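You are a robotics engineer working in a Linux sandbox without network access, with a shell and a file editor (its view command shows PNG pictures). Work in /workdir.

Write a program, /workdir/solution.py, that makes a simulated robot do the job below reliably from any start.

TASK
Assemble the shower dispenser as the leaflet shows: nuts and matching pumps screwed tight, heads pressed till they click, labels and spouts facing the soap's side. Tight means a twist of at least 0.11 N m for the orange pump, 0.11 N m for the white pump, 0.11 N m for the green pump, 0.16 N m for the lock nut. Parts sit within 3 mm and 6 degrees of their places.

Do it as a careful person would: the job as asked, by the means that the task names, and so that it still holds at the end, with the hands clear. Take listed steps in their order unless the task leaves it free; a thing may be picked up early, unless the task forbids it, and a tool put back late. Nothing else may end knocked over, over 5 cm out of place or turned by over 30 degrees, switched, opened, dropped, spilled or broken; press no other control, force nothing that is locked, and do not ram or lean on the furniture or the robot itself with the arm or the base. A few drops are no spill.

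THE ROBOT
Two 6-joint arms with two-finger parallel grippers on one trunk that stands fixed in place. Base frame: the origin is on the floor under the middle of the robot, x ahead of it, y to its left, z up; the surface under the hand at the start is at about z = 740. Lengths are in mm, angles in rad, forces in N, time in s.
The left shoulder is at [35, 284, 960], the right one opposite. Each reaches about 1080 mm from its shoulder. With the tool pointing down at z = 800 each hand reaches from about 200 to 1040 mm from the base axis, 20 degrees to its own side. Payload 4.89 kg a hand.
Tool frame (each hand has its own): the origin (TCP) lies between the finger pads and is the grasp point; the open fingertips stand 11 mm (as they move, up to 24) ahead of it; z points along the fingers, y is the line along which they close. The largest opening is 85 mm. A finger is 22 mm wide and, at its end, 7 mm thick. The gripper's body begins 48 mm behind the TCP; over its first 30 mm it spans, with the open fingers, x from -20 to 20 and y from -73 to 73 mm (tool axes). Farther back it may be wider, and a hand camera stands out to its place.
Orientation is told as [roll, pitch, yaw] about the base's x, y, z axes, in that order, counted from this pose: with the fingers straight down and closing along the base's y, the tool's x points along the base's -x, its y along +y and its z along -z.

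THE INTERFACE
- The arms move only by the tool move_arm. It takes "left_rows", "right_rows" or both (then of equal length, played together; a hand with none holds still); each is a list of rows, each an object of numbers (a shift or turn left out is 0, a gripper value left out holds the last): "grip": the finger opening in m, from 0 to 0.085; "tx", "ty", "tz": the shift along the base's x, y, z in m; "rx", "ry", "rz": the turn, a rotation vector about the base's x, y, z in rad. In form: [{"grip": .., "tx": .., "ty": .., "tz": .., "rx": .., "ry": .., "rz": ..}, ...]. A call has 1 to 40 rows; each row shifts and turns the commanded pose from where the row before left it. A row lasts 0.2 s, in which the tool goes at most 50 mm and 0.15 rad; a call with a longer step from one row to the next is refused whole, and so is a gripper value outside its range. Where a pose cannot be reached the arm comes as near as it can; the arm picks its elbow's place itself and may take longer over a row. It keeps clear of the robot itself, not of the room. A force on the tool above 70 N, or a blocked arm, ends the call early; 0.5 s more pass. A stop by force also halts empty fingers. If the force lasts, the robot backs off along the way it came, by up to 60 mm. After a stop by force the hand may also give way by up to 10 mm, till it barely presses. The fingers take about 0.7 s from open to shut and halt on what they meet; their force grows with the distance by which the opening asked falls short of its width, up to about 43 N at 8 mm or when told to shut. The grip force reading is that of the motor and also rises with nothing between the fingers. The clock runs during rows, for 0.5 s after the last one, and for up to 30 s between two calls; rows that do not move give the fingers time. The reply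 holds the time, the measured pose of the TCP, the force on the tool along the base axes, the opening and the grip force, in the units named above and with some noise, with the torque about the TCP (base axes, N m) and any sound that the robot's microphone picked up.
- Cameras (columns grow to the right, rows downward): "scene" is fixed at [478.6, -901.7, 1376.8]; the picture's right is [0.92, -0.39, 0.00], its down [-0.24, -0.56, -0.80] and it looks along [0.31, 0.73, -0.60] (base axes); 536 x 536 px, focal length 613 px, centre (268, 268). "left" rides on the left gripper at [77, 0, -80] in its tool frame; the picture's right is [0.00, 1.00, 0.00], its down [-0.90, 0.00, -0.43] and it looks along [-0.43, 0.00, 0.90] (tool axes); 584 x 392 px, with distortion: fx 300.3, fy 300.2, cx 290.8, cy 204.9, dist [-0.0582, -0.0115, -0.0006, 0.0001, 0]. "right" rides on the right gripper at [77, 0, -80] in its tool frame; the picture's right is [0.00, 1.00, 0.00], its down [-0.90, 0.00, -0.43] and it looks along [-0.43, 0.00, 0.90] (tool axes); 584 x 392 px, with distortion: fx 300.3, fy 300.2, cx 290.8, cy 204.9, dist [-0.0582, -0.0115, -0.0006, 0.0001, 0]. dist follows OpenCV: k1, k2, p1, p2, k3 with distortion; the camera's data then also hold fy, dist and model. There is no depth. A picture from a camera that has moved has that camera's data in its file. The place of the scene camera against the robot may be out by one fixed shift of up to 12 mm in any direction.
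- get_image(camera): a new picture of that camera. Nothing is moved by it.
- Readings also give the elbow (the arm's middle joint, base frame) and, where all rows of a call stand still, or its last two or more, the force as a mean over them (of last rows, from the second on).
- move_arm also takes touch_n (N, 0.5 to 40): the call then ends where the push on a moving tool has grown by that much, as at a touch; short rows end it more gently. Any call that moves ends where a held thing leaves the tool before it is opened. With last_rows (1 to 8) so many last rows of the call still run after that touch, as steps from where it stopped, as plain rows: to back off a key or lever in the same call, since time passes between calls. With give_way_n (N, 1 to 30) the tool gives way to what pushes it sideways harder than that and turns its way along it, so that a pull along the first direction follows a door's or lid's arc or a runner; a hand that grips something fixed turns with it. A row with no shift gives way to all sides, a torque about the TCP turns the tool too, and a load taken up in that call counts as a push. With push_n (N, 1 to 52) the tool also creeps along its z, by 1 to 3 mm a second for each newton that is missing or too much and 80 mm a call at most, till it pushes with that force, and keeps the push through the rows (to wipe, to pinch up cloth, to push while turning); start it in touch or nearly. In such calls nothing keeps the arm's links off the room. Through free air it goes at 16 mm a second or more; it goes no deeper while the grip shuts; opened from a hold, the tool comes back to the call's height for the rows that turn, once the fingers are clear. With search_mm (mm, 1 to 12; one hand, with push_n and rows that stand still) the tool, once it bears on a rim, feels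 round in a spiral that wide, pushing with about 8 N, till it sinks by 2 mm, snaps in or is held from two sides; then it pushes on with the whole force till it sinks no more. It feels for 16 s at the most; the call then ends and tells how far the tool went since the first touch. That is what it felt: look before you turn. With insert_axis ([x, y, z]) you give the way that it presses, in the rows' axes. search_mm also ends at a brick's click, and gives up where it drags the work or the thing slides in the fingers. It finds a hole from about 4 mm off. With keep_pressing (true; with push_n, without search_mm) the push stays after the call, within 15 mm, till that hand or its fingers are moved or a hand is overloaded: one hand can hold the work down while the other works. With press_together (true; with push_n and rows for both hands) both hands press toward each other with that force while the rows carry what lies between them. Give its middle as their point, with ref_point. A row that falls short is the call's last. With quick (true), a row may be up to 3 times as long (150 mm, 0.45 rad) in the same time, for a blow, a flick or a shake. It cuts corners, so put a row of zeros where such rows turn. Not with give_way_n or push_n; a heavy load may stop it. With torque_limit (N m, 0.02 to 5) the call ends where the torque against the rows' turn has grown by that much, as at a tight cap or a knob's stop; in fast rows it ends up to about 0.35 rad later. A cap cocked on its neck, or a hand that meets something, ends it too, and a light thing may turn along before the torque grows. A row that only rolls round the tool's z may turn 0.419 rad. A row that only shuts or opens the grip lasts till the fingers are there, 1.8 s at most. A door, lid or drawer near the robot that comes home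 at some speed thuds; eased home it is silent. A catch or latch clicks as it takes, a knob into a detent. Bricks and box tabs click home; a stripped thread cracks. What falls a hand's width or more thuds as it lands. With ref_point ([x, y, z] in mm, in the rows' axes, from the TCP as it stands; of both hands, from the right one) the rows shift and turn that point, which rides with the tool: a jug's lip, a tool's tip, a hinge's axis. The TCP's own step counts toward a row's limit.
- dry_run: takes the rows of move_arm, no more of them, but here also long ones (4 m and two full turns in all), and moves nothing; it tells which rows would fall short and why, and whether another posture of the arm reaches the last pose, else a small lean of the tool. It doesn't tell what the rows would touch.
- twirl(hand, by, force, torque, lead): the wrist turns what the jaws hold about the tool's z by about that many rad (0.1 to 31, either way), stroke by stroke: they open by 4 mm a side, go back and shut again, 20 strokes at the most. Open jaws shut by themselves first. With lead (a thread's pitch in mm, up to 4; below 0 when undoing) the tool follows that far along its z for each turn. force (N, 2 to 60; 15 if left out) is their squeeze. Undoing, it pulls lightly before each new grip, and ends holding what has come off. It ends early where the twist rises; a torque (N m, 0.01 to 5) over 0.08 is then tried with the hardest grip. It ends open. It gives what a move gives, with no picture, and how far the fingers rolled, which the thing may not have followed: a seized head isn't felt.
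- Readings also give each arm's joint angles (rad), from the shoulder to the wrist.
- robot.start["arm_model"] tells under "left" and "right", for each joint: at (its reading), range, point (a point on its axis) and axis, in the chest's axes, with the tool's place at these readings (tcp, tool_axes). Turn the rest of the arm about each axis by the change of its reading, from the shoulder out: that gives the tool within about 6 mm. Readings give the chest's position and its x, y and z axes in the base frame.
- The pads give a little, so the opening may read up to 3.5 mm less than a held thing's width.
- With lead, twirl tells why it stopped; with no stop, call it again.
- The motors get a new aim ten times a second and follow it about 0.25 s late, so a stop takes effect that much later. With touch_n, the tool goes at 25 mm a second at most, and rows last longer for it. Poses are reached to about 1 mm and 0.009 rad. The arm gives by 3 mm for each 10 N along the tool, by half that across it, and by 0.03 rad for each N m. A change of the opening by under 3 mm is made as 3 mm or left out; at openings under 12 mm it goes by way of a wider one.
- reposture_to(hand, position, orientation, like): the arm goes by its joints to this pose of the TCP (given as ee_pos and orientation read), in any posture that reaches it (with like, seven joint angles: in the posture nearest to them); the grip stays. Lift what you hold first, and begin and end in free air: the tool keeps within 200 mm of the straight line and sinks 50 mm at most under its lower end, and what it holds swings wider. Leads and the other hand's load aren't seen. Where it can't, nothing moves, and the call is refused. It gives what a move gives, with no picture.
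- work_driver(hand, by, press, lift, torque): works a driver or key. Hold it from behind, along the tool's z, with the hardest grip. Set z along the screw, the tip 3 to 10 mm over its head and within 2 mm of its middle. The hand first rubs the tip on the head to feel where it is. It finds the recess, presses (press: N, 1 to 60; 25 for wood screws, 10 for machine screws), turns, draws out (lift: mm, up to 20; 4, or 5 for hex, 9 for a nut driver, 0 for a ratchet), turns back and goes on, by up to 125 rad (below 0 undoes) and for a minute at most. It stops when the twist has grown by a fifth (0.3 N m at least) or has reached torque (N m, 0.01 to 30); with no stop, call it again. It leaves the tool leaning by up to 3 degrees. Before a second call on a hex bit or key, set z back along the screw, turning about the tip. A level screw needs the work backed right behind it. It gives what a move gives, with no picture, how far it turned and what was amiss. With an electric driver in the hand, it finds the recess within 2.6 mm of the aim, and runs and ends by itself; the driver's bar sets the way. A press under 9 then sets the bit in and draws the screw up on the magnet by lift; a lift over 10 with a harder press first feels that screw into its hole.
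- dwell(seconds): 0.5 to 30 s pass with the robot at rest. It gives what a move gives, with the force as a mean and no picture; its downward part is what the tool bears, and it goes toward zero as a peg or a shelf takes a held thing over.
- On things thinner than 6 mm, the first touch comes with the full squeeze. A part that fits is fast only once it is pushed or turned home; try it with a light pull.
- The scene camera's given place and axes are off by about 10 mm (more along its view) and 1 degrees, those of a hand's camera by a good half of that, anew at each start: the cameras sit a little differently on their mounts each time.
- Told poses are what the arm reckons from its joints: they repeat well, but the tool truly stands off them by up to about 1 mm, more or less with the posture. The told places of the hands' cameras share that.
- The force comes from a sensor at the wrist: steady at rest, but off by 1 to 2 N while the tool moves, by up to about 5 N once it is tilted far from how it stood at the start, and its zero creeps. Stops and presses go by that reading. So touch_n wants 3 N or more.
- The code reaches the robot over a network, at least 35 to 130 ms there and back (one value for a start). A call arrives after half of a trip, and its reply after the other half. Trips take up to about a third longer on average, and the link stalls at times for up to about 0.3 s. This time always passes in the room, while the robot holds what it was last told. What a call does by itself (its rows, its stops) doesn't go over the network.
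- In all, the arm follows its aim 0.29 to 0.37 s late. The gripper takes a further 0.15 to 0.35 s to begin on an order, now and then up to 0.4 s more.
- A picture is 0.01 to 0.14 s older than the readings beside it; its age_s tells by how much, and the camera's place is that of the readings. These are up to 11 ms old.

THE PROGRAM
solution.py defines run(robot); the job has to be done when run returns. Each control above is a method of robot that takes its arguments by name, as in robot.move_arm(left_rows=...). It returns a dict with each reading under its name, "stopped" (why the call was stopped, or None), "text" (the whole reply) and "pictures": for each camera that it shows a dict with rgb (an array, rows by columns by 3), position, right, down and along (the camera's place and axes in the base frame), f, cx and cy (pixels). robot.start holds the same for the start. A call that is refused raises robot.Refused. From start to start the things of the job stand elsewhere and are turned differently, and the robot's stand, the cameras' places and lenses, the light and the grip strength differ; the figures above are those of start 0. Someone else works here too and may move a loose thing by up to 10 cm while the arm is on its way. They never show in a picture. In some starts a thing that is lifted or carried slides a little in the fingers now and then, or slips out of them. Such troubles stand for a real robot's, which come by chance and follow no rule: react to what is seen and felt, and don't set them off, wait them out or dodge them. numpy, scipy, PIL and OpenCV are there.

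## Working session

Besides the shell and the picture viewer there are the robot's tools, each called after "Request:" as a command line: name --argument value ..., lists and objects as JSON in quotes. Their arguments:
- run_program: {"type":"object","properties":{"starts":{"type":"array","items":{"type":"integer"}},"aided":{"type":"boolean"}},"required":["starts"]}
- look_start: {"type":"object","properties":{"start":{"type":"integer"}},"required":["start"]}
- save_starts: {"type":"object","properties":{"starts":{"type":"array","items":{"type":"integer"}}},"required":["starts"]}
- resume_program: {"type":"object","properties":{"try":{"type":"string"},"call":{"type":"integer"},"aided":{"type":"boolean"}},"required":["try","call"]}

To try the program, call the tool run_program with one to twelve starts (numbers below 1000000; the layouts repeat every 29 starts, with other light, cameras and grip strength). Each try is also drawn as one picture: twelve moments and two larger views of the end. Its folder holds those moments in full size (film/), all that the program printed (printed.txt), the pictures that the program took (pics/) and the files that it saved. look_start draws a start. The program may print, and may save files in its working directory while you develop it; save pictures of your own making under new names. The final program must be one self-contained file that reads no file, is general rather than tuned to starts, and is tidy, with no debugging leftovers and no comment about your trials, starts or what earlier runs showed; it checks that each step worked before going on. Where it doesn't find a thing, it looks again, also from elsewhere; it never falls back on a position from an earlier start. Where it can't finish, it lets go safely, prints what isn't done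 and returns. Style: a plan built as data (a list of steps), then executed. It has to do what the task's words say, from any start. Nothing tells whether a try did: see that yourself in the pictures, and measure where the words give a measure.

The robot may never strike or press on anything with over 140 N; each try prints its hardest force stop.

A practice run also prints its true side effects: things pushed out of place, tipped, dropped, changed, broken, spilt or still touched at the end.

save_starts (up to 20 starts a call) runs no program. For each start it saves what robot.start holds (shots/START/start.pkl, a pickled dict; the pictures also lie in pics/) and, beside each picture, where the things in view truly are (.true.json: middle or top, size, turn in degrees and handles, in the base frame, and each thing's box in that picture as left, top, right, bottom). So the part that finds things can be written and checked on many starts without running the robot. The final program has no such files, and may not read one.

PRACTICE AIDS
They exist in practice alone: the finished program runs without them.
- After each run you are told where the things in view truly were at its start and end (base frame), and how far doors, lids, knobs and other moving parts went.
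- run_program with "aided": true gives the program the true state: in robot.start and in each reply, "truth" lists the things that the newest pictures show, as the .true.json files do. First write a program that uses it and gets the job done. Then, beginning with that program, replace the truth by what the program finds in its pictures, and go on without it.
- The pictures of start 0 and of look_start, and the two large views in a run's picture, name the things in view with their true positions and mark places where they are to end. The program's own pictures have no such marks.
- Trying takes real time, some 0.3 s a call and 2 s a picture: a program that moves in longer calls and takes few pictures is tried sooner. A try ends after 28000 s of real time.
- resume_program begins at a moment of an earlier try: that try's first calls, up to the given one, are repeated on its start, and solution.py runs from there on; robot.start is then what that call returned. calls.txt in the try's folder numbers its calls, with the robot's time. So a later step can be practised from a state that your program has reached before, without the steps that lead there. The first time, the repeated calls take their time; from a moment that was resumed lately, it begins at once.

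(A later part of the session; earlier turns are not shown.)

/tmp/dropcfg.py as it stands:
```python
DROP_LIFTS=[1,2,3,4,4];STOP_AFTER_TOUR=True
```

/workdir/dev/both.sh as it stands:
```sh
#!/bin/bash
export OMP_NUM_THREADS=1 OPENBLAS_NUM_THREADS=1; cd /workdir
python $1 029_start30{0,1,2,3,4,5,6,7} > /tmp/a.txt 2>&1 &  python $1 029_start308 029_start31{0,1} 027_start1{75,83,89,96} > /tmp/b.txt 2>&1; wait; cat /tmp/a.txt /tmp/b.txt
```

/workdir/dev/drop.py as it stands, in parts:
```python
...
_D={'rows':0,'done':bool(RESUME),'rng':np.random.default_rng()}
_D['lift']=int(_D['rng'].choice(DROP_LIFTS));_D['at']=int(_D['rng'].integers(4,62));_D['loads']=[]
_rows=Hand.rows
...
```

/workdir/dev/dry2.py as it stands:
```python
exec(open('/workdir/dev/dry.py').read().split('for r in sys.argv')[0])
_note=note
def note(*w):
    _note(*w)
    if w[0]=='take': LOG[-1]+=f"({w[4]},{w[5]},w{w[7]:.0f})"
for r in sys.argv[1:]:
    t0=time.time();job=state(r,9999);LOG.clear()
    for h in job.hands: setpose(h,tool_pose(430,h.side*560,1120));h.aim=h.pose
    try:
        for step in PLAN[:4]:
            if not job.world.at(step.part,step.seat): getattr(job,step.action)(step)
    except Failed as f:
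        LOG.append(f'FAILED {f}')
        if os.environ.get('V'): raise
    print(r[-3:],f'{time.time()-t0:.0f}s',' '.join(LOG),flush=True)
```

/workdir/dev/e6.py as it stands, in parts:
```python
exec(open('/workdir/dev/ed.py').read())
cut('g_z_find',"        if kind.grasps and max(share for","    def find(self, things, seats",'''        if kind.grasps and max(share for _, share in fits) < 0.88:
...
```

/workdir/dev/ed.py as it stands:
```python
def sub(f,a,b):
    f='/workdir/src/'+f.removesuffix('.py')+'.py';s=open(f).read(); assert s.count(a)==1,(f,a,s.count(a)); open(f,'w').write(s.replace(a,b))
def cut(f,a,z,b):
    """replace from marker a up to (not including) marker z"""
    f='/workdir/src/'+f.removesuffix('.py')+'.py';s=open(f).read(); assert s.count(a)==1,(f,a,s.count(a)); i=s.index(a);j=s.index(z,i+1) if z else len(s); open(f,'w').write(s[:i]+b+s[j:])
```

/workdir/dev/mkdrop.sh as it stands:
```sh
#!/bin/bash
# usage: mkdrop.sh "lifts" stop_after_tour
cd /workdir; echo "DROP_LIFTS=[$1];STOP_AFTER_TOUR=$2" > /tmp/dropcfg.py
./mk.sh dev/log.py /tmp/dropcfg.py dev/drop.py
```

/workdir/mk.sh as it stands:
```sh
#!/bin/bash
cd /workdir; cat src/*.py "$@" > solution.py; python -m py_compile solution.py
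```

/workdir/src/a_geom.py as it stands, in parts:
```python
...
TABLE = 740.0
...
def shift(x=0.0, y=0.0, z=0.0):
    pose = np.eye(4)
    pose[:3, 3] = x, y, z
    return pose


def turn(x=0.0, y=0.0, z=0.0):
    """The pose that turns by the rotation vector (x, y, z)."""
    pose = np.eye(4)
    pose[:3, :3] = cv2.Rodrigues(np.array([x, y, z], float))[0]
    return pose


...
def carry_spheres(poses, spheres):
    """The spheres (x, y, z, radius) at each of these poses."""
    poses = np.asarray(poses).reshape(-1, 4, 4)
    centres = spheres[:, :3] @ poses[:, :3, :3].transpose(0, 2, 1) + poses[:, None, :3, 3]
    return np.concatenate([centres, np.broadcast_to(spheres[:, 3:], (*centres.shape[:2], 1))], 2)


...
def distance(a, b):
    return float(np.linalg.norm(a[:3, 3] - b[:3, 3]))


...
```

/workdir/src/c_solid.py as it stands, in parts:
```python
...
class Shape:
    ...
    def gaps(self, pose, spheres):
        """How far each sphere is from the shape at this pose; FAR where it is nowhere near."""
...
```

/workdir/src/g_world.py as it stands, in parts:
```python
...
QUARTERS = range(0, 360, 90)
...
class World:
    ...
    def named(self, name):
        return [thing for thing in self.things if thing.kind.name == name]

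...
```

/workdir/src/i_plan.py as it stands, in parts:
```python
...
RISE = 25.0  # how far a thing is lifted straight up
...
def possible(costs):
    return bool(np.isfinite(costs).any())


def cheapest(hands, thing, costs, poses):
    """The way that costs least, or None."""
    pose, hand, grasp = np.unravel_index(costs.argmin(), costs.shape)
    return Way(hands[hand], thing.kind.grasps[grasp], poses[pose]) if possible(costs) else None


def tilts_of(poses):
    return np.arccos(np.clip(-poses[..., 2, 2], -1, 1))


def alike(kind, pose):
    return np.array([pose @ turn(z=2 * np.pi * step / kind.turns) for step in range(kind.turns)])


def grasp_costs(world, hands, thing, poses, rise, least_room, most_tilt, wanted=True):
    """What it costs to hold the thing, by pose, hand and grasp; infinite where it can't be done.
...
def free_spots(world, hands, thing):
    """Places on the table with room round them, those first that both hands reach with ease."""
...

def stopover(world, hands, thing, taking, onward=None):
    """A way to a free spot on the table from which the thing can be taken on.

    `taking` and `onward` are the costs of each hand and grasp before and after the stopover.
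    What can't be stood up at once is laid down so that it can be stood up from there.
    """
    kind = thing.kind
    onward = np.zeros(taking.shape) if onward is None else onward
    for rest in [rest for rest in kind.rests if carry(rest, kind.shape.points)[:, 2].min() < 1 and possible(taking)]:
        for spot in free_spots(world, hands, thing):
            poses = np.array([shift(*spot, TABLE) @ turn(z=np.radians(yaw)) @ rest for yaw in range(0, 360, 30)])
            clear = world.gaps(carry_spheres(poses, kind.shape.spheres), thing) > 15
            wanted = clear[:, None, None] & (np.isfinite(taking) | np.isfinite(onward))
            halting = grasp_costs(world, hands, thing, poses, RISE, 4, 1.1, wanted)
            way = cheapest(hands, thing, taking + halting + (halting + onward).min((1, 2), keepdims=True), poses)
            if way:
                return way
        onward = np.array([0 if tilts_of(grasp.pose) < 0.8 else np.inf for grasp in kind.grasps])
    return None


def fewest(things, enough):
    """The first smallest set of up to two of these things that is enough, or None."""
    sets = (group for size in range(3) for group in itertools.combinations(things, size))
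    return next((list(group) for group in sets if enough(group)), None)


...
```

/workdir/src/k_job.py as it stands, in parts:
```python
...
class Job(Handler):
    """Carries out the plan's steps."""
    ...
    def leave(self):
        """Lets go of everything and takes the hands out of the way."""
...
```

```bash
cd /workdir; export OMP_NUM_THREADS=1 OPENBLAS_NUM_THREADS=1
cat > dev/e7.py <<'E'
exec(open('/workdir/dev/ed.py').read())
cut('i_plan',"def stopover(world","def fewest(",'''def resting_poses(world, hands, thing, rest):
    """For each free place, the poses in which the thing can lie so there. The bar's first rest is on its stand."""
    kind, stands = thing.kind, world.named("bar rest")
    if kind.name == "bar" and rest is kind.rests[0]:
        places = [alike(kind, stand.pose @ rest) for stand in stands
                  if thing.pose is None or distance(thing.pose, stand.pose @ rest) > 10]
    else:
        turned = np.array([turn(z=np.radians(yaw)) @ rest @ turn(z=np.radians(roll))
                           for yaw in range(0, 360, 30) for roll in (QUARTERS if kind.labelled and rest[2, 3] else (0,))])
        places, stands = [shift(*spot, TABLE) @ turned for spot in free_spots(world, hands, thing)], []
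    places = (poses[world.gaps(carry_spheres(poses, kind.shape.spheres), thing, *stands) > (4 if stands else 15)]
              for poses in places)
    return (poses for poses in places if len(poses))


def stopover(world, hands, thing, taking, onward=None):
    """A way to a free place from which the thing can be taken on.

    `taking` and `onward` are the costs of each hand and grasp before and after the stopover.
    What can't be stood up at once is laid down so that it can be stood up from there.
    """
    onward = np.zeros(taking.shape) if onward is None else onward
    for rest in thing.kind.rests if possible(taking) else ():
        for poses in resting_poses(world, hands, thing, rest):
            halting = grasp_costs(world, hands, thing, poses, RISE, 4, 1.1, np.isfinite(taking) | np.isfinite(onward))
            way = cheapest(hands, thing, taking + halting + (halting + onward).min((1, 2), keepdims=True), poses)
            if way:
                return way
        onward = np.array([0 if tilts_of(grasp.pose) < 0.8 else np.inf for grasp in thing.kind.grasps])
    return None


''')
E
python dev/e7.py && ./mk.sh && dev/both.sh dev/dry2.py
```

```text
300 6s oB:r(0.29,0.26,w47) oB:l(0.79,0.79,w47) oB:r(0.0,0.0,w47) wB:r(0.0,0.0,w47) gB:r(0.0,0.0,w47) bar:r(0.0,0.0,w40)
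301 4s gB:r(0.01,0.0,w47) gB:r(1.05,0.52,w47) bar:r(0.0,0.0,w40)
302 5s gB:r(0.03,0.0,w47) gB:r(0.79,0.79,w47) gB:r(0.0,0.0,w47) bar:r(0.0,0.0,w40)
303 3s oB:r(0.0,0.0,w47) wB:r(0.0,0.0,w47) gB:r(0.0,0.0,w47) bar:r(0.0,0.0,w40)
304 3s wB:l(0.9,0.79,w47) wB:r(0.0,0.0,w47) gB:r(0.0,0.0,w47) bar:r(0.0,0.0,w40)
305 3s oB:l(0.0,0.0,w47) wB:r(0.0,0.0,w47) gB:r(0.0,0.0,w47) bar:r(0.0,0.0,w40)
306 1s bar:l(0.0,0.0,w40) bar:r(0.0,0.0,w40)
307 5s wB:r(0.25,0.26,w22) wB:r(0.79,0.79,w47) wB:l(0.0,0.0,w47) gB:r(0.0,0.0,w47) NOVIEW bar:l(0.0,0.0,w40)
308 1s gB:r(0.02,0.0,w47) bar:r(0.0,0.0,w40)
310 1s gB:r(0.0,0.0,w47) bar:r(0.0,0.0,w40)
311 1s gB:l(0.01,0.0,w47) bar:r(0.0,0.0,w40)
175 2s wB:r(0.01,0.0,w47) gB:r(0.0,0.0,w47) bar:r(0.0,0.0,w40)
183 1s bar:l(0.25,0.17,w40) bar:r(0.0,0.0,w40)
189 2s oB:l(0.0,0.0,w47) wB:r(0.0,0.0,w47) gB:r(0.0,0.0,w47) bar:r(0.0,0.0,w40)
196 1s bar:l(0.17,0.17,w40) bar:r(0.0,0.0,w40)
```

```bash
cd /workdir; cat >> dev/drop.py <<'E'
_att2=Job.attempt
def attempt(self,*a):
    r=_att2(self,*a)
    if _D['done']: self.leave();print('Done: step finished');raise Stop
    return r
Job.attempt=attempt
E
sed -i 's/integers(4,62)/integers(6,50)/' dev/drop.py; dev/mkdrop.sh 1,2,2,3,3,4,4,4,5,6 False
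```

```text
(no output)
```

Request:
run_program --starts '[312,313,314,315,316,317,318,319,320,321,322,323]' --aided true

```text
start 312: the program ran to its end; ended at 904 s after 258 calls; force stops 0; side effects: none; picture: runs/030_start312/film.png
truly, at the start (base frame, mm): shower rack middle [763.0, 35.0, 803.0], turned -90.0 degrees; shampoo bottle middle [875.0, -165.0, 803.0], turned -41.0 degrees; conditioner bottle middle [815.0, -273.0, 803.0], turned 167.0 degrees; body wash bottle middle [912.0, 84.0, 803.0], turned 168.0 degrees; lock bar middle [646.0, 213.0, 754.0], turned -86.0 degrees; teal soap dish middle [833.0, 348.0, 748.0], turned -93.0 degrees; pink soap middle [829.0, 259.0, 751.0], turned -8.0 degrees; orange pump middle [615.0, -233.0, 754.0], turned 147.0 degrees; pump head middle [909.0, 345.0, 750.0], turned 175.0 degrees; white pump middle [703.0, -380.0, 754.0], turned -6.0 degrees; pump head middle [670.0, 388.0, 750.0], turned -109.0 degrees; green pump middle [771.0, -409.0, 754.0], turned -11.0 degrees; pump head middle [740.0, 245.0, 750.0], turned 116.0 degrees; lock nut middle [888.0, 170.0, 747.0], turned -139.0 degrees; lock nut middle [913.0, -29.0, 747.0], turned -177.0 degrees; pump holder middle [678.0, -224.0, 777.0], turned -109.0 degrees
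truly, at the end (base frame, mm): shower rack middle [763.0, 35.0, 803.0], turned -90.0 degrees; shampoo bottle middle [795.0, 107.0, 809.0], turned -90.0 degrees; conditioner bottle middle [794.0, 34.0, 809.0], turned -90.0 degrees; body wash bottle middle [795.0, -37.0, 809.0], turned -90.0 degrees; lock bar middle [795.0, 35.0, 849.0], turned -90.0 degrees; teal soap dish middle [833.0, 348.0, 748.0], turned -93.0 degrees; pink soap middle [829.0, 259.0, 751.0], turned -8.0 degrees; orange pump middle [615.0, -233.0, 754.0], turned 147.0 degrees; pump head middle [909.0, 345.0, 750.0], turned 175.0 degrees; white pump middle [703.0, -380.0, 754.0], turned -6.0 degrees; pump head middle [670.0, 388.0, 750.0], turned -109.0 degrees; green pump middle [771.0, -409.0, 754.0], turned -11.0 degrees; pump head middle [740.0, 245.0, 750.0], turned 116.0 degrees; lock nut middle [795.0, 161.0, 858.0], turned -129.0 degrees; lock nut middle [794.0, -91.0, 858.0], turned -179.0 degrees
[162] Done: dropped
[163] Mishap: the held thing left the tool
[258] Done: step finished

start 313: the program ran to its end; ended at 384 s after 169 calls; force stops 0; side effects: none; picture: runs/030_start313/film.png
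truly, at the start (base frame, mm): shower rack middle [763.0, -115.0, 803.0], turned -90.0 degrees; shampoo bottle middle [767.0, -597.0, 803.0], turned -102.0 degrees; conditioner bottle middle [793.0, -425.0, 803.0], turned -140.0 degrees; body wash bottle middle [938.0, -324.0, 803.0], turned 7.0 degrees; lock bar middle [665.0, 118.0, 754.0], turned -89.0 degrees; teal soap dish middle [895.0, 163.0, 748.0], turned 83.0 degrees; pink soap middle [747.0, 254.0, 751.0], turned -3.0 degrees; orange pump middle [882.0, -250.0, 754.0], turned -9.0 degrees; pump head middle [813.0, 166.0, 750.0], turned 96.0 degrees; white pump middle [821.0, -332.0, 755.0], turned -6.0 degrees; pump head middle [826.0, 110.0, 750.0], turned -89.0 degrees; green pump middle [912.0, -445.0, 754.0], turned -146.0 degrees; pump head middle [851.0, 255.0, 750.0], turned 116.0 degrees; lock nut middle [870.0, -71.0, 747.0], turned -24.0 degrees; lock nut middle [650.0, -180.0, 747.0], turned 28.0 degrees; bar rest middle [665.0, 118.0, 746.0], turned -89.0 degrees
truly, at the end (base frame, mm): shower rack middle [763.0, -115.0, 803.0], turned -90.0 degrees; shampoo bottle middle [795.0, -43.0, 809.0], turned -90.0 degrees; conditioner bottle middle [793.0, -425.0, 803.0], turned -140.0 degrees; body wash bottle middle [938.0, -324.0, 803.0], turned 7.0 degrees; lock bar middle [665.0, 118.0, 754.0], turned -89.0 degrees; teal soap dish middle [895.0, 163.0, 748.0], turned 83.0 degrees; pink soap middle [747.0, 254.0, 751.0], turned -3.0 degrees; orange pump middle [882.0, -250.0, 754.0], turned -9.0 degrees; pump head middle [813.0, 166.0, 750.0], turned 96.0 degrees; white pump middle [821.0, -332.0, 755.0], turned -6.0 degrees; pump head middle [826.0, 110.0, 750.0], turned -89.0 degrees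; green pump middle [912.0, -445.0, 754.0], turned -146.0 degrees; pump head middle [851.0, 255.0, 750.0], turned 116.0 degrees; lock nut middle [750.0, 83.0, 747.0], turned -52.0 degrees; lock nut middle [650.0, -180.0, 747.0], turned 28.0 degrees
[76] Done: dropped
[77] Mishap: the held thing left the tool
[169] Done: step finished

start 314: the program ran to its end; ended at 598 s after 267 calls; force stops 0; side effects: none; picture: runs/030_start314/film.png
truly, at the start (base frame, mm): shower rack middle [763.0, 35.0, 803.0], turned -90.0 degrees; shampoo bottle middle [803.0, -162.0, 803.0], turned 152.0 degrees; conditioner bottle middle [858.0, -343.0, 803.0], turned -160.0 degrees; body wash bottle middle [793.0, -423.0, 803.0], turned -156.0 degrees; lock bar middle [664.0, 257.0, 754.0], turned -90.0 degrees; teal soap dish middle [900.0, 368.0, 748.0], turned -179.0 degrees; pink soap middle [854.0, 273.0, 751.0], turned -156.0 degrees; orange pump middle [932.0, -153.0, 754.0], turned -66.0 degrees; pump head middle [774.0, 340.0, 750.0], turned 81.0 degrees; white pump middle [920.0, -225.0, 754.0], turned -17.0 degrees; pump head middle [657.0, -67.0, 750.0], turned 177.0 degrees; green pump middle [609.0, -230.0, 754.0], turned -98.0 degrees; pump head middle [936.0, 87.0, 750.0], turned 118.0 degrees; lock nut middle [735.0, -198.0, 747.0], turned -148.0 degrees; lock nut middle [897.0, -3.0, 747.0], turned 133.0 degrees; bar rest middle [664.0, 257.0, 746.0], turned -90.0 degrees
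truly, at the end (base frame, mm): shower rack middle [763.0, 35.0, 803.0], turned -90.0 degrees; shampoo bottle middle [795.0, 108.0, 809.0], turned -90.0 degrees; conditioner bottle middle [794.0, 35.0, 809.0], turned -90.0 degrees; body wash bottle middle [795.0, -37.0, 809.0], turned -90.0 degrees; lock bar middle [664.0, 257.0, 754.0], turned -90.0 degrees; teal soap dish middle [900.0, 368.0, 748.0], turned -179.0 degrees; pink soap middle [854.0, 273.0, 751.0], turned -156.0 degrees; orange pump middle [924.0, -103.0, 755.0], turned 141.0 degrees; pump head middle [774.0, 340.0, 750.0], turned 81.0 degrees; white pump middle [995.0, -191.0, 755.0], turned 80.0 degrees; pump head middle [657.0, -67.0, 750.0], turned 177.0 degrees; green pump middle [609.0, -230.0, 754.0], turned -98.0 degrees; pump head middle [936.0, 87.0, 750.0], turned 118.0 degrees; lock nut middle [735.0, -198.0, 747.0], turned -148.0 degrees; lock nut middle [897.0, -3.0, 747.0], turned 133.0 degrees
[116] Mishap: the green bottle slipped out of the fingers
[175] Done: dropped
[176] Mishap: the held thing left the tool
[267] Done: step finished

start 315: the program ran to its end; ended at 989 s after 472 calls; force stops 0; side effects: none; picture: runs/030_start315/film.png
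truly, at the start (base frame, mm): shower rack middle [776.0, -96.0, 803.0], turned -86.0 degrees; shampoo bottle middle [696.0, -553.0, 803.0], turned 14.0 degrees; conditioner bottle middle [846.0, -305.0, 803.0], turned 25.0 degrees; body wash bottle middle [881.0, -426.0, 803.0], turned -93.0 degrees; lock bar middle [655.0, 132.0, 754.0], turned -89.0 degrees; teal soap dish middle [895.0, 225.0, 748.0], turned -62.0 degrees; pink soap middle [937.0, -156.0, 751.0], turned -95.0 degrees; orange pump middle [876.0, -517.0, 754.0], turned -47.0 degrees; pump head middle [811.0, 174.0, 750.0], turned -159.0 degrees; white pump middle [763.0, -380.0, 754.0], turned 166.0 degrees; pump head middle [797.0, 252.0, 750.0], turned -133.0 degrees; green pump middle [931.0, -357.0, 754.0], turned 109.0 degrees; pump head middle [934.0, 117.0, 750.0], turned -44.0 degrees; lock nut middle [952.0, 34.0, 747.0], turned 82.0 degrees; lock nut middle [653.0, -151.0, 747.0], turned -10.0 degrees; pump holder middle [684.0, -386.0, 777.0], turned -98.0 degrees
truly, at the end (base frame, mm): shower rack middle [776.0, -96.0, 803.0], turned -86.0 degrees; shampoo bottle middle [803.0, -20.0, 809.0], turned -86.0 degrees; conditioner bottle middle [810.0, -112.0, 786.0], turned 93.0 degrees; body wash bottle middle [881.0, -426.0, 803.0], turned -93.0 degrees; lock bar middle [655.0, 132.0, 754.0], turned -89.0 degrees; teal soap dish middle [895.0, 225.0, 748.0], turned -62.0 degrees; pink soap middle [753.0, 107.0, 751.0], turned -120.0 degrees; orange pump middle [876.0, -517.0, 754.0], turned -47.0 degrees; pump head middle [811.0, 174.0, 750.0], turned -159.0 degrees; white pump middle [763.0, -380.0, 754.0], turned 166.0 degrees; pump head middle [797.0, 252.0, 750.0], turned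 -133.0 degrees; green pump middle [931.0, -357.0, 754.0], turned 109.0 degrees; pump head middle [934.0, 117.0, 750.0], turned -44.0 degrees; lock nut middle [952.0, 34.0, 747.0], turned 82.0 degrees; lock nut middle [653.0, -151.0, 747.0], turned -10.0 degrees
[115] Done: dropped
[116] Mishap: the held thing left the tool
[171] Mishap: there is no room for the hand
[221] Mishap: there is no room for the hand
[271] Mishap: there is no room for the hand
[321] Mishap: there is no room for the hand
[371] Mishap: there is no room for the hand
[421] Mishap: there is no room for the hand
[471] Mishap: there is no room for the hand
[471] Giving up (too many mishaps). Not done: lay the white bottle at x = 0 mm of the rack; lay the green bottle at x = 72 mm of the rack; lay the bar at x = 0 mm of the rack; draw the white bottle at x = 0 mm of the rack; screw the nut at x = -126 mm of the rack; screw the nut at x = 126 mm of the rack; screw the orange pump at x = -72 mm of the rack; screw the white pump at x = 0 mm of the rack; screw the green pump at x = 72 mm of the rack; press the head at x = -72 mm of the rack; press the head at x = 0 mm of the rack; press the head at x = 72 mm of the rack; lay the dish at x = 0 mm of the rack; lay the soap at x = 0 mm of the rack
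calls 472, real 1217s, cpu 81s

start 316: the program ran to its end; ended at 1815 s after 756 calls; force stops 0; side effects: none; picture: runs/030_start316/film.png
truly, at the start (base frame, mm): shower rack middle [778.0, -6.0, 803.0], turned -95.0 degrees; shampoo bottle middle [913.0, -79.0, 803.0], turned -33.0 degrees; conditioner bottle middle [876.0, -397.0, 803.0], turned 31.0 degrees; body wash bottle middle [842.0, -222.0, 803.0], turned 64.0 degrees; lock bar middle [670.0, 207.0, 754.0], turned -90.0 degrees; teal soap dish middle [869.0, 324.0, 748.0], turned 65.0 degrees; pink soap middle [836.0, 190.0, 751.0], turned -84.0 degrees; orange pump middle [813.0, -374.0, 754.0], turned -173.0 degrees; pump head middle [742.0, 247.0, 750.0], turned -63.0 degrees; white pump middle [639.0, 13.0, 754.0], turned -95.0 degrees; pump head middle [934.0, 69.0, 750.0], turned -100.0 degrees; green pump middle [954.0, -278.0, 755.0], turned 128.0 degrees; pump head middle [906.0, 145.0, 750.0], turned -123.0 degrees; lock nut middle [658.0, -133.0, 747.0], turned -77.0 degrees; lock nut middle [907.0, -199.0, 747.0], turned -22.0 degrees; bar rest middle [670.0, 207.0, 746.0], turned -90.0 degrees
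truly, at the end (base frame, mm): shower rack middle [778.0, -6.0, 803.0], turned -95.0 degrees; shampoo bottle middle [816.0, 64.0, 809.0], turned -95.0 degrees; conditioner bottle middle [807.0, -24.0, 784.0], turned 85.0 degrees; body wash bottle middle [842.0, -222.0, 803.0], turned 64.0 degrees; lock bar middle [670.0, 207.0, 754.0], turned -90.0 degrees; teal soap dish middle [869.0, 324.0, 748.0], turned 65.0 degrees; pink soap middle [836.0, 190.0, 751.0], turned -84.0 degrees; orange pump middle [813.0, -374.0, 754.0], turned -173.0 degrees; pump head middle [742.0, 247.0, 750.0], turned -63.0 degrees; white pump middle [639.0, 13.0, 754.0], turned -95.0 degrees; pump head middle [934.0, 69.0, 750.0], turned -100.0 degrees; green pump middle [954.0, -278.0, 755.0], turned 128.0 degrees; pump head middle [906.0, 145.0, 750.0], turned -123.0 degrees; lock nut middle [658.0, -133.0, 747.0], turned -77.0 degrees; lock nut middle [907.0, -199.0, 747.0], turned -22.0 degrees
truly, parts that move: top left peninsula drawer slides from 0 (shut) to 437 (open) mm: 0 at the start, 0 to 0 on the way, 0 at the end
[60] Mishap: the orange bottle slipped out of the fingers
[145] Done: dropped
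[146] Mishap: the held thing left the tool
[251] Mishap: no white bottle or no rack is in sight
[351] Mishap: no white bottle or no rack is in sight
[451] Mishap: no white bottle or no rack is in sight
[551] Mishap: no white bottle or no rack is in sight
[604] Mishap: there is no room for the hand
[705] Mishap: there is no room for the hand
[755] Mishap: there is no room for the hand
[755] Giving up (too many mishaps). Not done: lay the white bottle at x = 0 mm of the rack; lay the green bottle at x = 72 mm of the rack; lay the bar at x = 0 mm of the rack; draw the white bottle at x = 0 mm of the rack; screw the nut at x = -126 mm of the rack; screw the nut at x = 126 mm of the rack; screw the orange pump at x = -72 mm of the rack; screw the white pump at x = 0 mm of the rack; screw the green pump at x = 72 mm of the rack; press the head at x = -72 mm of the rack; press the head at x = 0 mm of the rack; press the head at x = 72 mm of the rack; lay the dish at x = 0 mm of the rack; lay the soap at x = 0 mm of the rack
calls 756, real 2297s, cpu 512s

start 317: the program ran to its end; ended at 953 s after 359 calls; force stops 0; side effects: none; picture: runs/030_start317/film.png
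truly, at the start (base frame, mm): shower rack middle [763.0, -15.0, 803.0], turned -90.0 degrees; shampoo bottle middle [848.0, -382.0, 803.0], turned -22.0 degrees; conditioner bottle middle [736.0, -454.0, 803.0], turned 161.0 degrees; body wash bottle middle [905.0, 4.0, 803.0], turned -58.0 degrees; lock bar middle [650.0, 230.0, 754.0], turned -91.0 degrees; teal soap dish middle [810.0, 329.0, 748.0], turned 48.0 degrees; pink soap middle [911.0, 256.0, 751.0], turned -9.0 degrees; orange pump middle [892.0, -180.0, 754.0], turned 155.0 degrees; pump head middle [641.0, 18.0, 750.0], turned -38.0 degrees; white pump middle [774.0, -333.0, 754.0], turned -75.0 degrees; pump head middle [721.0, 296.0, 750.0], turned -35.0 degrees; green pump middle [651.0, -317.0, 754.0], turned 17.0 degrees; pump head middle [876.0, 164.0, 750.0], turned 113.0 degrees; lock nut middle [921.0, -107.0, 747.0], turned -62.0 degrees; lock nut middle [622.0, -114.0, 747.0], turned -101.0 degrees; pump holder middle [708.0, -294.0, 777.0], turned -101.0 degrees
truly, at the end (base frame, mm): shower rack middle [763.0, -15.0, 803.0], turned -90.0 degrees; shampoo bottle middle [796.0, 56.0, 809.0], turned -90.0 degrees; conditioner bottle middle [796.0, -16.0, 809.0], turned -91.0 degrees; body wash bottle middle [795.0, -88.0, 809.0], turned -90.0 degrees; lock bar middle [795.0, -16.0, 849.0], turned -90.0 degrees; teal soap dish middle [810.0, 329.0, 748.0], turned 48.0 degrees; pink soap middle [911.0, 256.0, 751.0], turned -9.0 degrees; orange pump middle [892.0, -180.0, 754.0], turned 155.0 degrees; pump head middle [641.0, 18.0, 750.0], turned -38.0 degrees; white pump middle [774.0, -333.0, 754.0], turned -75.0 degrees; pump head middle [721.0, 296.0, 750.0], turned -35.0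 degrees; green pump middle [651.0, -317.0, 754.0], turned 17.0 degrees; pump head middle [876.0, 164.0, 750.0], turned 113.0 degrees; lock nut middle [921.0, -107.0, 747.0], turned -62.0 degrees; lock nut middle [795.0, 111.0, 858.0], turned 60.0 degrees
[130] Mishap: the bar does not go in
[220] Done: dropped
[221] Mishap: the held thing left the tool
[283] Mishap: the fingers met something on their way round the nut
[359] Done: step finished

start 318: the program ran to its end; ended at 569 s after 248 calls; force stops 0; side effects: none; picture: runs/030_start318/film.png
truly, at the start (base frame, mm): shower rack middle [763.0, -65.0, 803.0], turned -90.0 degrees; shampoo bottle middle [792.0, -338.0, 803.0], turned -112.0 degrees; conditioner bottle middle [900.0, -105.0, 803.0], turned -170.0 degrees; body wash bottle middle [650.0, -116.0, 803.0], turned -176.0 degrees; lock bar middle [670.0, 157.0, 754.0], turned -90.0 degrees; teal soap dish middle [822.0, 183.0, 748.0], turned 119.0 degrees; pink soap middle [917.0, 10.0, 751.0], turned 143.0 degrees; orange pump middle [820.0, -472.0, 754.0], turned -116.0 degrees; pump head middle [927.0, 191.0, 750.0], turned -137.0 degrees; white pump middle [878.0, -393.0, 754.0], turned -29.0 degrees; pump head middle [611.0, 247.0, 750.0], turned 3.0 degrees; green pump middle [843.0, -535.0, 754.0], turned -142.0 degrees; pump head middle [847.0, 295.0, 750.0], turned -23.0 degrees; lock nut middle [647.0, -34.0, 747.0], turned -102.0 degrees; lock nut middle [901.0, -288.0, 747.0], turned 173.0 degrees; pump holder middle [695.0, -345.0, 777.0], turned -90.0 degrees
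truly, at the end (base frame, mm): shower rack middle [763.0, -65.0, 803.0], turned -90.0 degrees; shampoo bottle middle [795.0, 7.0, 809.0], turned -90.0 degrees; conditioner bottle middle [795.0, -64.0, 809.0], turned -90.0 degrees; body wash bottle middle [650.0, -116.0, 803.0], turned -176.0 degrees; lock bar middle [670.0, 157.0, 754.0], turned -90.0 degrees; teal soap dish middle [822.0, 183.0, 748.0], turned 119.0 degrees; pink soap middle [917.0, 10.0, 751.0], turned 143.0 degrees; orange pump middle [820.0, -472.0, 754.0], turned -116.0 degrees; pump head middle [927.0, 191.0, 750.0], turned -137.0 degrees; white pump middle [878.0, -393.0, 754.0], turned -29.0 degrees; pump head middle [611.0, 247.0, 750.0], turned 3.0 degrees; green pump middle [843.0, -535.0, 754.0], turned -142.0 degrees; pump head middle [847.0, 295.0, 750.0], turned -23.0 degrees; lock nut middle [647.0, -34.0, 747.0], turned -102.0 degrees; lock nut middle [901.0, -288.0, 747.0], turned 173.0 degrees
[79] Mishap: the white bottle slipped out of the fingers
[139] Done: dropped
[140] Mishap: the held thing left the tool
[140] Mishap: there is no clear path
[248] Done: step finished

start 319: the program ran to its end; ended at 430 s after 188 calls; force stops 0; side effects: none; picture: runs/030_start319/film.png
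truly, at the start (base frame, mm): shower rack middle [781.0, -106.0, 803.0], turned -82.0 degrees; shampoo bottle middle [741.0, -596.0, 803.0], turned 176.0 degrees; conditioner bottle middle [841.0, -534.0, 803.0], turned 175.0 degrees; body wash bottle middle [792.0, -391.0, 803.0], turned -164.0 degrees; lock bar middle [662.0, 96.0, 754.0], turned -87.0 degrees; teal soap dish middle [856.0, 133.0, 748.0], turned -107.0 degrees; pink soap middle [766.0, 180.0, 751.0], turned -94.0 degrees; orange pump middle [790.0, -467.0, 754.0], turned 179.0 degrees; pump head middle [776.0, 275.0, 750.0], turned 79.0 degrees; white pump middle [889.0, -370.0, 754.0], turned -144.0 degrees; pump head middle [957.0, 153.0, 750.0], turned -133.0 degrees; green pump middle [639.0, -104.0, 754.0], turned 138.0 degrees; pump head middle [960.0, -83.0, 750.0], turned -150.0 degrees; lock nut middle [641.0, -273.0, 747.0], turned 53.0 degrees; lock nut middle [608.0, 12.0, 747.0], turned 89.0 degrees; pump holder middle [711.0, -403.0, 777.0], turned -90.0 degrees
truly, at the end (base frame, mm): shower rack middle [781.0, -106.0, 803.0], turned -82.0 degrees; shampoo bottle middle [804.0, -30.0, 809.0], turned -82.0 degrees; conditioner bottle middle [813.0, -102.0, 809.0], turned -82.0 degrees; body wash bottle middle [792.0, -391.0, 803.0], turned -164.0 degrees; lock bar middle [662.0, 96.0, 754.0], turned -87.0 degrees; teal soap dish middle [856.0, 133.0, 748.0], turned -107.0 degrees; pink soap middle [766.0, 180.0, 751.0], turned -94.0 degrees; orange pump middle [790.0, -467.0, 754.0], turned 179.0 degrees; pump head middle [776.0, 275.0, 750.0], turned 79.0 degrees; white pump middle [889.0, -370.0, 754.0], turned -144.0 degrees; pump head middle [957.0, 153.0, 750.0],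 turned -133.0 degrees; green pump middle [639.0, -104.0, 754.0], turned 138.0 degrees; pump head middle [724.0, 11.0, 750.0], turned -148.0 degrees; lock nut middle [641.0, -273.0, 747.0], turned 53.0 degrees; lock nut middle [608.0, 12.0, 747.0], turned 89.0 degrees
[94] Done: dropped
[95] Mishap: the held thing left the tool
[188] Done: step finished

start 320: the program ran to its end; ended at 528 s after 222 calls; force stops 0; side effects: none; picture: runs/030_start320/film.png
truly, at the start (base frame, mm): shower rack middle [763.0, -115.0, 803.0], turned -90.0 degrees; shampoo bottle middle [862.0, -357.0, 803.0], turned 35.0 degrees; conditioner bottle middle [919.0, -225.0, 803.0], turned -27.0 degrees; body wash bottle middle [761.0, -556.0, 803.0], turned 69.0 degrees; lock bar middle [645.0, 75.0, 754.0], turned -93.0 degrees; teal soap dish middle [805.0, 235.0, 748.0], turned -142.0 degrees; pink soap middle [904.0, -115.0, 751.0], turned 70.0 degrees; orange pump middle [750.0, -426.0, 754.0], turned 178.0 degrees; pump head middle [724.0, 139.0, 750.0], turned 21.0 degrees; white pump middle [672.0, -142.0, 754.0], turned 23.0 degrees; pump head middle [887.0, -5.0, 750.0], turned 147.0 degrees; green pump middle [882.0, -529.0, 754.0], turned 38.0 degrees; pump head middle [900.0, 161.0, 750.0], turned -63.0 degrees; lock nut middle [835.0, 103.0, 747.0], turned -55.0 degrees; lock nut middle [628.0, -103.0, 747.0], turned 31.0 degrees; bar rest middle [645.0, 75.0, 746.0], turned -93.0 degrees
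truly, at the end (base frame, mm): shower rack middle [763.0, -115.0, 803.0], turned -90.0 degrees; shampoo bottle middle [795.0, -43.0, 809.0], turned -90.0 degrees; conditioner bottle middle [795.0, -114.0, 809.0], turned -91.0 degrees; body wash bottle middle [761.0, -556.0, 803.0], turned 69.0 degrees; lock bar middle [645.0, 75.0, 754.0], turned -93.0 degrees; teal soap dish middle [805.0, 235.0, 748.0], turned -142.0 degrees; pink soap middle [904.0, -115.0, 751.0], turned 70.0 degrees; orange pump middle [750.0, -426.0, 754.0], turned 178.0 degrees; pump head middle [724.0, 139.0, 750.0], turned 21.0 degrees; white pump middle [676.0, -115.0, 755.0], turned 37.0 degrees; pump head middle [887.0, -5.0, 750.0], turned 147.0 degrees; green pump middle [882.0, -529.0, 754.0], turned 38.0 degrees; pump head middle [900.0, 161.0, 750.0], turned -63.0 degrees; lock nut middle [835.0, 103.0, 747.0], turned -55.0 degrees; lock nut middle [627.0, -102.0, 747.0], turned 42.0 degrees
[81] Done: dropped
[82] Mishap: the held thing left the tool
[222] Done: step finished

start 321: the program ran to its end; ended at 1440 s after 630 calls; force stops 0; side effects: none; picture: runs/030_start321/film.png
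truly, at the start (base frame, mm): shower rack middle [763.0, -65.0, 803.0], turned -90.0 degrees; shampoo bottle middle [903.0, -489.0, 803.0], turned 83.0 degrees; conditioner bottle middle [709.0, -489.0, 803.0], turned 142.0 degrees; body wash bottle middle [880.0, -396.0, 803.0], turned -101.0 degrees; lock bar middle [642.0, 121.0, 754.0], turned -92.0 degrees; teal soap dish middle [846.0, 221.0, 748.0], turned -173.0 degrees; pink soap middle [905.0, -26.0, 751.0], turned -133.0 degrees; orange pump middle [815.0, -341.0, 754.0], turned -44.0 degrees; pump head middle [900.0, 51.0, 750.0], turned -6.0 degrees; white pump middle [932.0, -223.0, 754.0], turned 55.0 degrees; pump head middle [828.0, 148.0, 750.0], turned 127.0 degrees; green pump middle [853.0, -137.0, 754.0], turned 177.0 degrees; pump head middle [719.0, 213.0, 750.0], turned 6.0 degrees; lock nut middle [662.0, -203.0, 747.0], turned -168.0 degrees; lock nut middle [886.0, -164.0, 747.0], turned 2.0 degrees; bar rest middle [642.0, 121.0, 746.0], turned -92.0 degrees
truly, at the end (base frame, mm): shower rack middle [763.0, -65.0, 803.0], turned -90.0 degrees; shampoo bottle middle [795.0, 7.0, 809.0], turned -90.0 degrees; conditioner bottle middle [795.0, -65.0, 809.0], turned -90.0 degrees; body wash bottle middle [795.0, -137.0, 809.0], turned -90.0 degrees; lock bar middle [795.0, -66.0, 849.0], turned -90.0 degrees; teal soap dish middle [846.0, 221.0, 748.0], turned -173.0 degrees; pink soap middle [905.0, -26.0, 751.0], turned -133.0 degrees; orange pump middle [815.0, -341.0, 754.0], turned -44.0 degrees; pump head middle [900.0, 51.0, 750.0], turned -6.0 degrees; white pump middle [932.0, -223.0, 754.0], turned 55.0 degrees; pump head middle [828.0, 148.0, 750.0], turned 127.0 degrees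; green pump middle [853.0, -137.0, 754.0], turned 177.0 degrees; pump head middle [719.0, 213.0, 750.0], turned 6.0 degrees; lock nut middle [662.0, -203.0, 747.0], turned -168.0 degrees; lock nut middle [886.0, -164.0, 747.0], turned 2.0 degrees
[123] Done: dropped
[124] Mishap: the held thing left the tool
[229] Mishap: no bar or no rack is in sight
[329] Mishap: no bar or no rack is in sight
[429] Mishap: there is no room for the hand
[479] Mishap: there is no room for the hand
[529] Mishap: there is no room for the hand
[579] Mishap: there is no room for the hand
[629] Mishap: there is no room for the hand
[629] Giving up (too many mishaps). Not done: lay the bar at x = 0 mm of the rack; draw the white bottle at x = 0 mm of the rack; screw the nut at x = -126 mm of the rack; screw the nut at x = 126 mm of the rack; screw the orange pump at x = -72 mm of the rack; screw the white pump at x = 0 mm of the rack; screw the green pump at x = 72 mm of the rack; press the head at x = -72 mm of the rack; press the head at x = 0 mm of the rack; press the head at x = 72 mm of the rack; lay the dish at x = 0 mm of the rack; lay the soap at x = 0 mm of the rack
calls 630, real 1826s, cpu 302s

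start 322: the program ran to its end; ended at 433 s after 199 calls; force stops 0; side effects: none; picture: runs/030_start322/film.png
truly, at the start (base frame, mm): shower rack middle [763.0, 35.0, 803.0], turned -90.0 degrees; shampoo bottle middle [793.0, -247.0, 803.0], turned 16.0 degrees; conditioner bottle middle [906.0, -319.0, 803.0], turned -43.0 degrees; body wash bottle middle [693.0, -418.0, 803.0], turned -68.0 degrees; lock bar middle [656.0, 274.0, 754.0], turned -90.0 degrees; teal soap dish middle [845.0, 244.0, 748.0], turned 167.0 degrees; pink soap middle [909.0, 60.0, 751.0], turned -16.0 degrees; orange pump middle [617.0, -334.0, 755.0], turned 72.0 degrees; pump head middle [744.0, 234.0, 750.0], turned -80.0 degrees; white pump middle [663.0, -93.0, 754.0], turned -174.0 degrees; pump head middle [943.0, 249.0, 750.0], turned -160.0 degrees; green pump middle [932.0, -191.0, 754.0], turned -136.0 degrees; pump head middle [849.0, 333.0, 750.0], turned -46.0 degrees; lock nut middle [652.0, 49.0, 747.0], turned 121.0 degrees; lock nut middle [639.0, -5.0, 747.0], turned 85.0 degrees; bar rest middle [656.0, 274.0, 746.0], turned -90.0 degrees
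truly, at the end (base frame, mm): shower rack middle [763.0, 35.0, 803.0], turned -90.0 degrees; shampoo bottle middle [794.0, 107.0, 809.0], turned -90.0 degrees; conditioner bottle middle [795.0, 35.0, 809.0], turned -90.0 degrees; body wash bottle middle [795.0, -37.0, 809.0], turned -90.0 degrees; lock bar middle [796.0, 35.0, 849.0], turned -90.0 degrees; teal soap dish middle [845.0, 244.0, 748.0], turned 167.0 degrees; pink soap middle [909.0, 60.0, 751.0], turned -16.0 degrees; orange pump middle [617.0, -334.0, 755.0], turned 72.0 degrees; pump head middle [744.0, 234.0, 750.0], turned -80.0 degrees; white pump middle [663.0, -93.0, 754.0], turned -174.0 degrees; pump head middle [943.0, 249.0, 750.0], turned -160.0 degrees; green pump middle [932.0, -191.0, 754.0], turned -136.0 degrees; pump head middle [849.0, 333.0, 750.0], turned -46.0 degrees; lock nut middle [652.0, 49.0, 747.0], turned 121.0 degrees; lock nut middle [639.0, -5.0, 747.0], turned 85.0 degrees
[121] Done: dropped
[122] Mishap: the held thing left the tool
[199] Done: step finished

start 323: the program crashed; ended at 365 s after 149 calls; force stops 0; side effects: none; picture: runs/030_start323/film.png
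truly, at the start (base frame, mm): shower rack middle [763.0, -115.0, 803.0], turned -90.0 degrees; shampoo bottle middle [928.0, -386.0, 803.0], turned -61.0 degrees; conditioner bottle middle [861.0, -501.0, 803.0], turned -77.0 degrees; body wash bottle middle [910.0, -244.0, 803.0], turned 6.0 degrees; lock bar middle [651.0, 131.0, 754.0], turned -84.0 degrees; teal soap dish middle [795.0, 151.0, 748.0], turned 82.0 degrees; pink soap middle [646.0, -82.0, 751.0], turned -167.0 degrees; orange pump middle [805.0, -364.0, 754.0], turned 115.0 degrees; pump head middle [879.0, -17.0, 750.0], turned 165.0 degrees; white pump middle [905.0, -314.0, 754.0], turned -135.0 degrees; pump head middle [899.0, 168.0, 750.0], turned -93.0 degrees; green pump middle [753.0, -371.0, 754.0], turned 64.0 degrees; pump head middle [899.0, 40.0, 750.0], turned 71.0 degrees; lock nut middle [876.0, -84.0, 747.0], turned -10.0 degrees; lock nut middle [925.0, -303.0, 747.0], turned -130.0 degrees; pump holder middle [694.0, -394.0, 777.0], turned -80.0 degrees
truly, at the end (base frame, mm): shower rack middle [763.0, -115.0, 803.0], turned -90.0 degrees; shampoo bottle middle [795.0, -42.0, 809.0], turned -90.0 degrees; conditioner bottle middle [795.0, -137.0, 786.0], turned 86.0 degrees; body wash bottle middle [910.0, -244.0, 803.0], turned 6.0 degrees; lock bar middle [651.0, 131.0, 754.0], turned -84.0 degrees; teal soap dish middle [795.0, 151.0, 748.0], turned 82.0 degrees; pink soap middle [646.0, -82.0, 751.0], turned -167.0 degrees; orange pump middle [805.0, -364.0, 754.0], turned 115.0 degrees; pump head middle [879.0, -17.0, 750.0], turned 165.0 degrees; white pump middle [905.0, -314.0, 754.0], turned -136.0 degrees; pump head middle [899.0, 168.0, 750.0], turned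 -93.0 degrees; green pump middle [753.0, -371.0, 754.0], turned 64.0 degrees; pump head middle [899.0, 40.0, 750.0], turned 71.0 degrees; lock nut middle [876.0, -84.0, 747.0], turned -10.0 degrees; pump holder middle [694.0, -394.0, 777.0], turned -80.0 degrees; top left peninsula drawer middle [345.0, -996.0, 736.0], slid to 0.0 (shut 0.0, open 437.0)
truly, parts that move: top left peninsula drawer slides from 0 (shut) to 437 (open) mm: 0 at the start, 0 to 0 on the way, 0 at the end
[83] Done: dropped
[84] Mishap: the held thing left the tool
[147] Mishap: the white bottle is not where it was
Traceback (most recent call last):
  File "solution.py", line 2038, in run
    try: _run2(robot)
         ~~~~~^^^^^^^
  File "solution.py", line 1998, in run
    with contextlib.redirect_stdout(T()): _run(robot)
                                          ~~~~^^^^^^^
  File "solution.py", line 1938, in run
    job.attempt(getattr(job, steps[0].action), steps[0])
    ~~~~~~~~~~~^^^^^^^^^^^^^^^^^^^^^^^^^^^^^^^^^^^^^^^^^
  File "solution.py", line 2042, in attempt
    r=_att2(self,*a)
  File "solution.py", line 1987, in attempt
    return _attempt(self,action,*a)
  File "solution.py", line 1917, in attempt
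    self.survey()
    ~~~~~~~~~~~^^
  File "solution.py", line 1537, in survey
    world, views = self.world, self.tour()
                               ~~~~~~~~~^^
  File "solution.py", line 1528, in tour
    wood = table_colour(own)
  File "solution.py", line 867, in table_colour
    pixels = 1 + np.vstack([view.smooth[at][view.free[at]] for view in views for at in [view.index(view.project(points))]])
                 ~~~~~~~~~^^^^^^^^^^^^^^^^^^^^^^^^^^^^^^^^^^^^^^^^^^^^^^^^^^^^^^^^^^^^^^^^^^^^^^^^^^^^^^^^^^^^^^^^^^^^^^^^^
ValueError: need at least one array to concatenate
```

```bash
cd /workdir; ls; wc -l src/*.py; ls runs | tail -30; cat dev/res.sh dev/mkdrop.sh mk.sh
```

```text
__pycache__
dev
mk.sh
pics
runs
shots
solution.py
src
src_old1
start0
tab.py
   92 src/a_geom.py
  100 src/b_kin.py
  107 src/c_solid.py
   62 src/d_parts.py
  219 src/e_view.py
   79 src/f_calib.py
  185 src/g_world.py
  238 src/g_z_find.py
  177 src/h_hand.py
  194 src/i_plan.py
  489 src/k_job.py
 1942 total
027_start189
027_start190
027_start193
027_start194
027_start196
027_start198
029_start300
029_start301
029_start302
029_start303
029_start304
029_start305
029_start306
029_start307
029_start308
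029_start309
029_start310
029_start311
030_start312
030_start313
030_start314
030_start315
030_start316
030_start317
030_start318
030_start319
030_start320
030_start321
030_start322
030_start323
#!/bin/bash
# usage: res.sh [run-prefix call]  -> builds a logging solution, resuming from that state if given
cd /workdir
if [ -n "$1" ]; then f=$(ls /workdir/runs/$1*/s$(printf %04d $2).pkl | head -1); sed -i "s#^RESUME=.*#RESUME='$f'#" dev/log.py; echo $f; else sed -i "s#^RESUME=.*#RESUME=None#" dev/log.py; fi
./mk.sh dev/log.py
#!/bin/bash
# usage: mkdrop.sh "lifts" stop_after_tour
cd /workdir; echo "DROP_LIFTS=[$1];STOP_AFTER_TOUR=$2" > /tmp/dropcfg.py
./mk.sh dev/log.py /tmp/dropcfg.py dev/drop.py
#!/bin/bash
cd /workdir; cat src/*.py "$@" > solution.py; python -m py_compile solution.py
```

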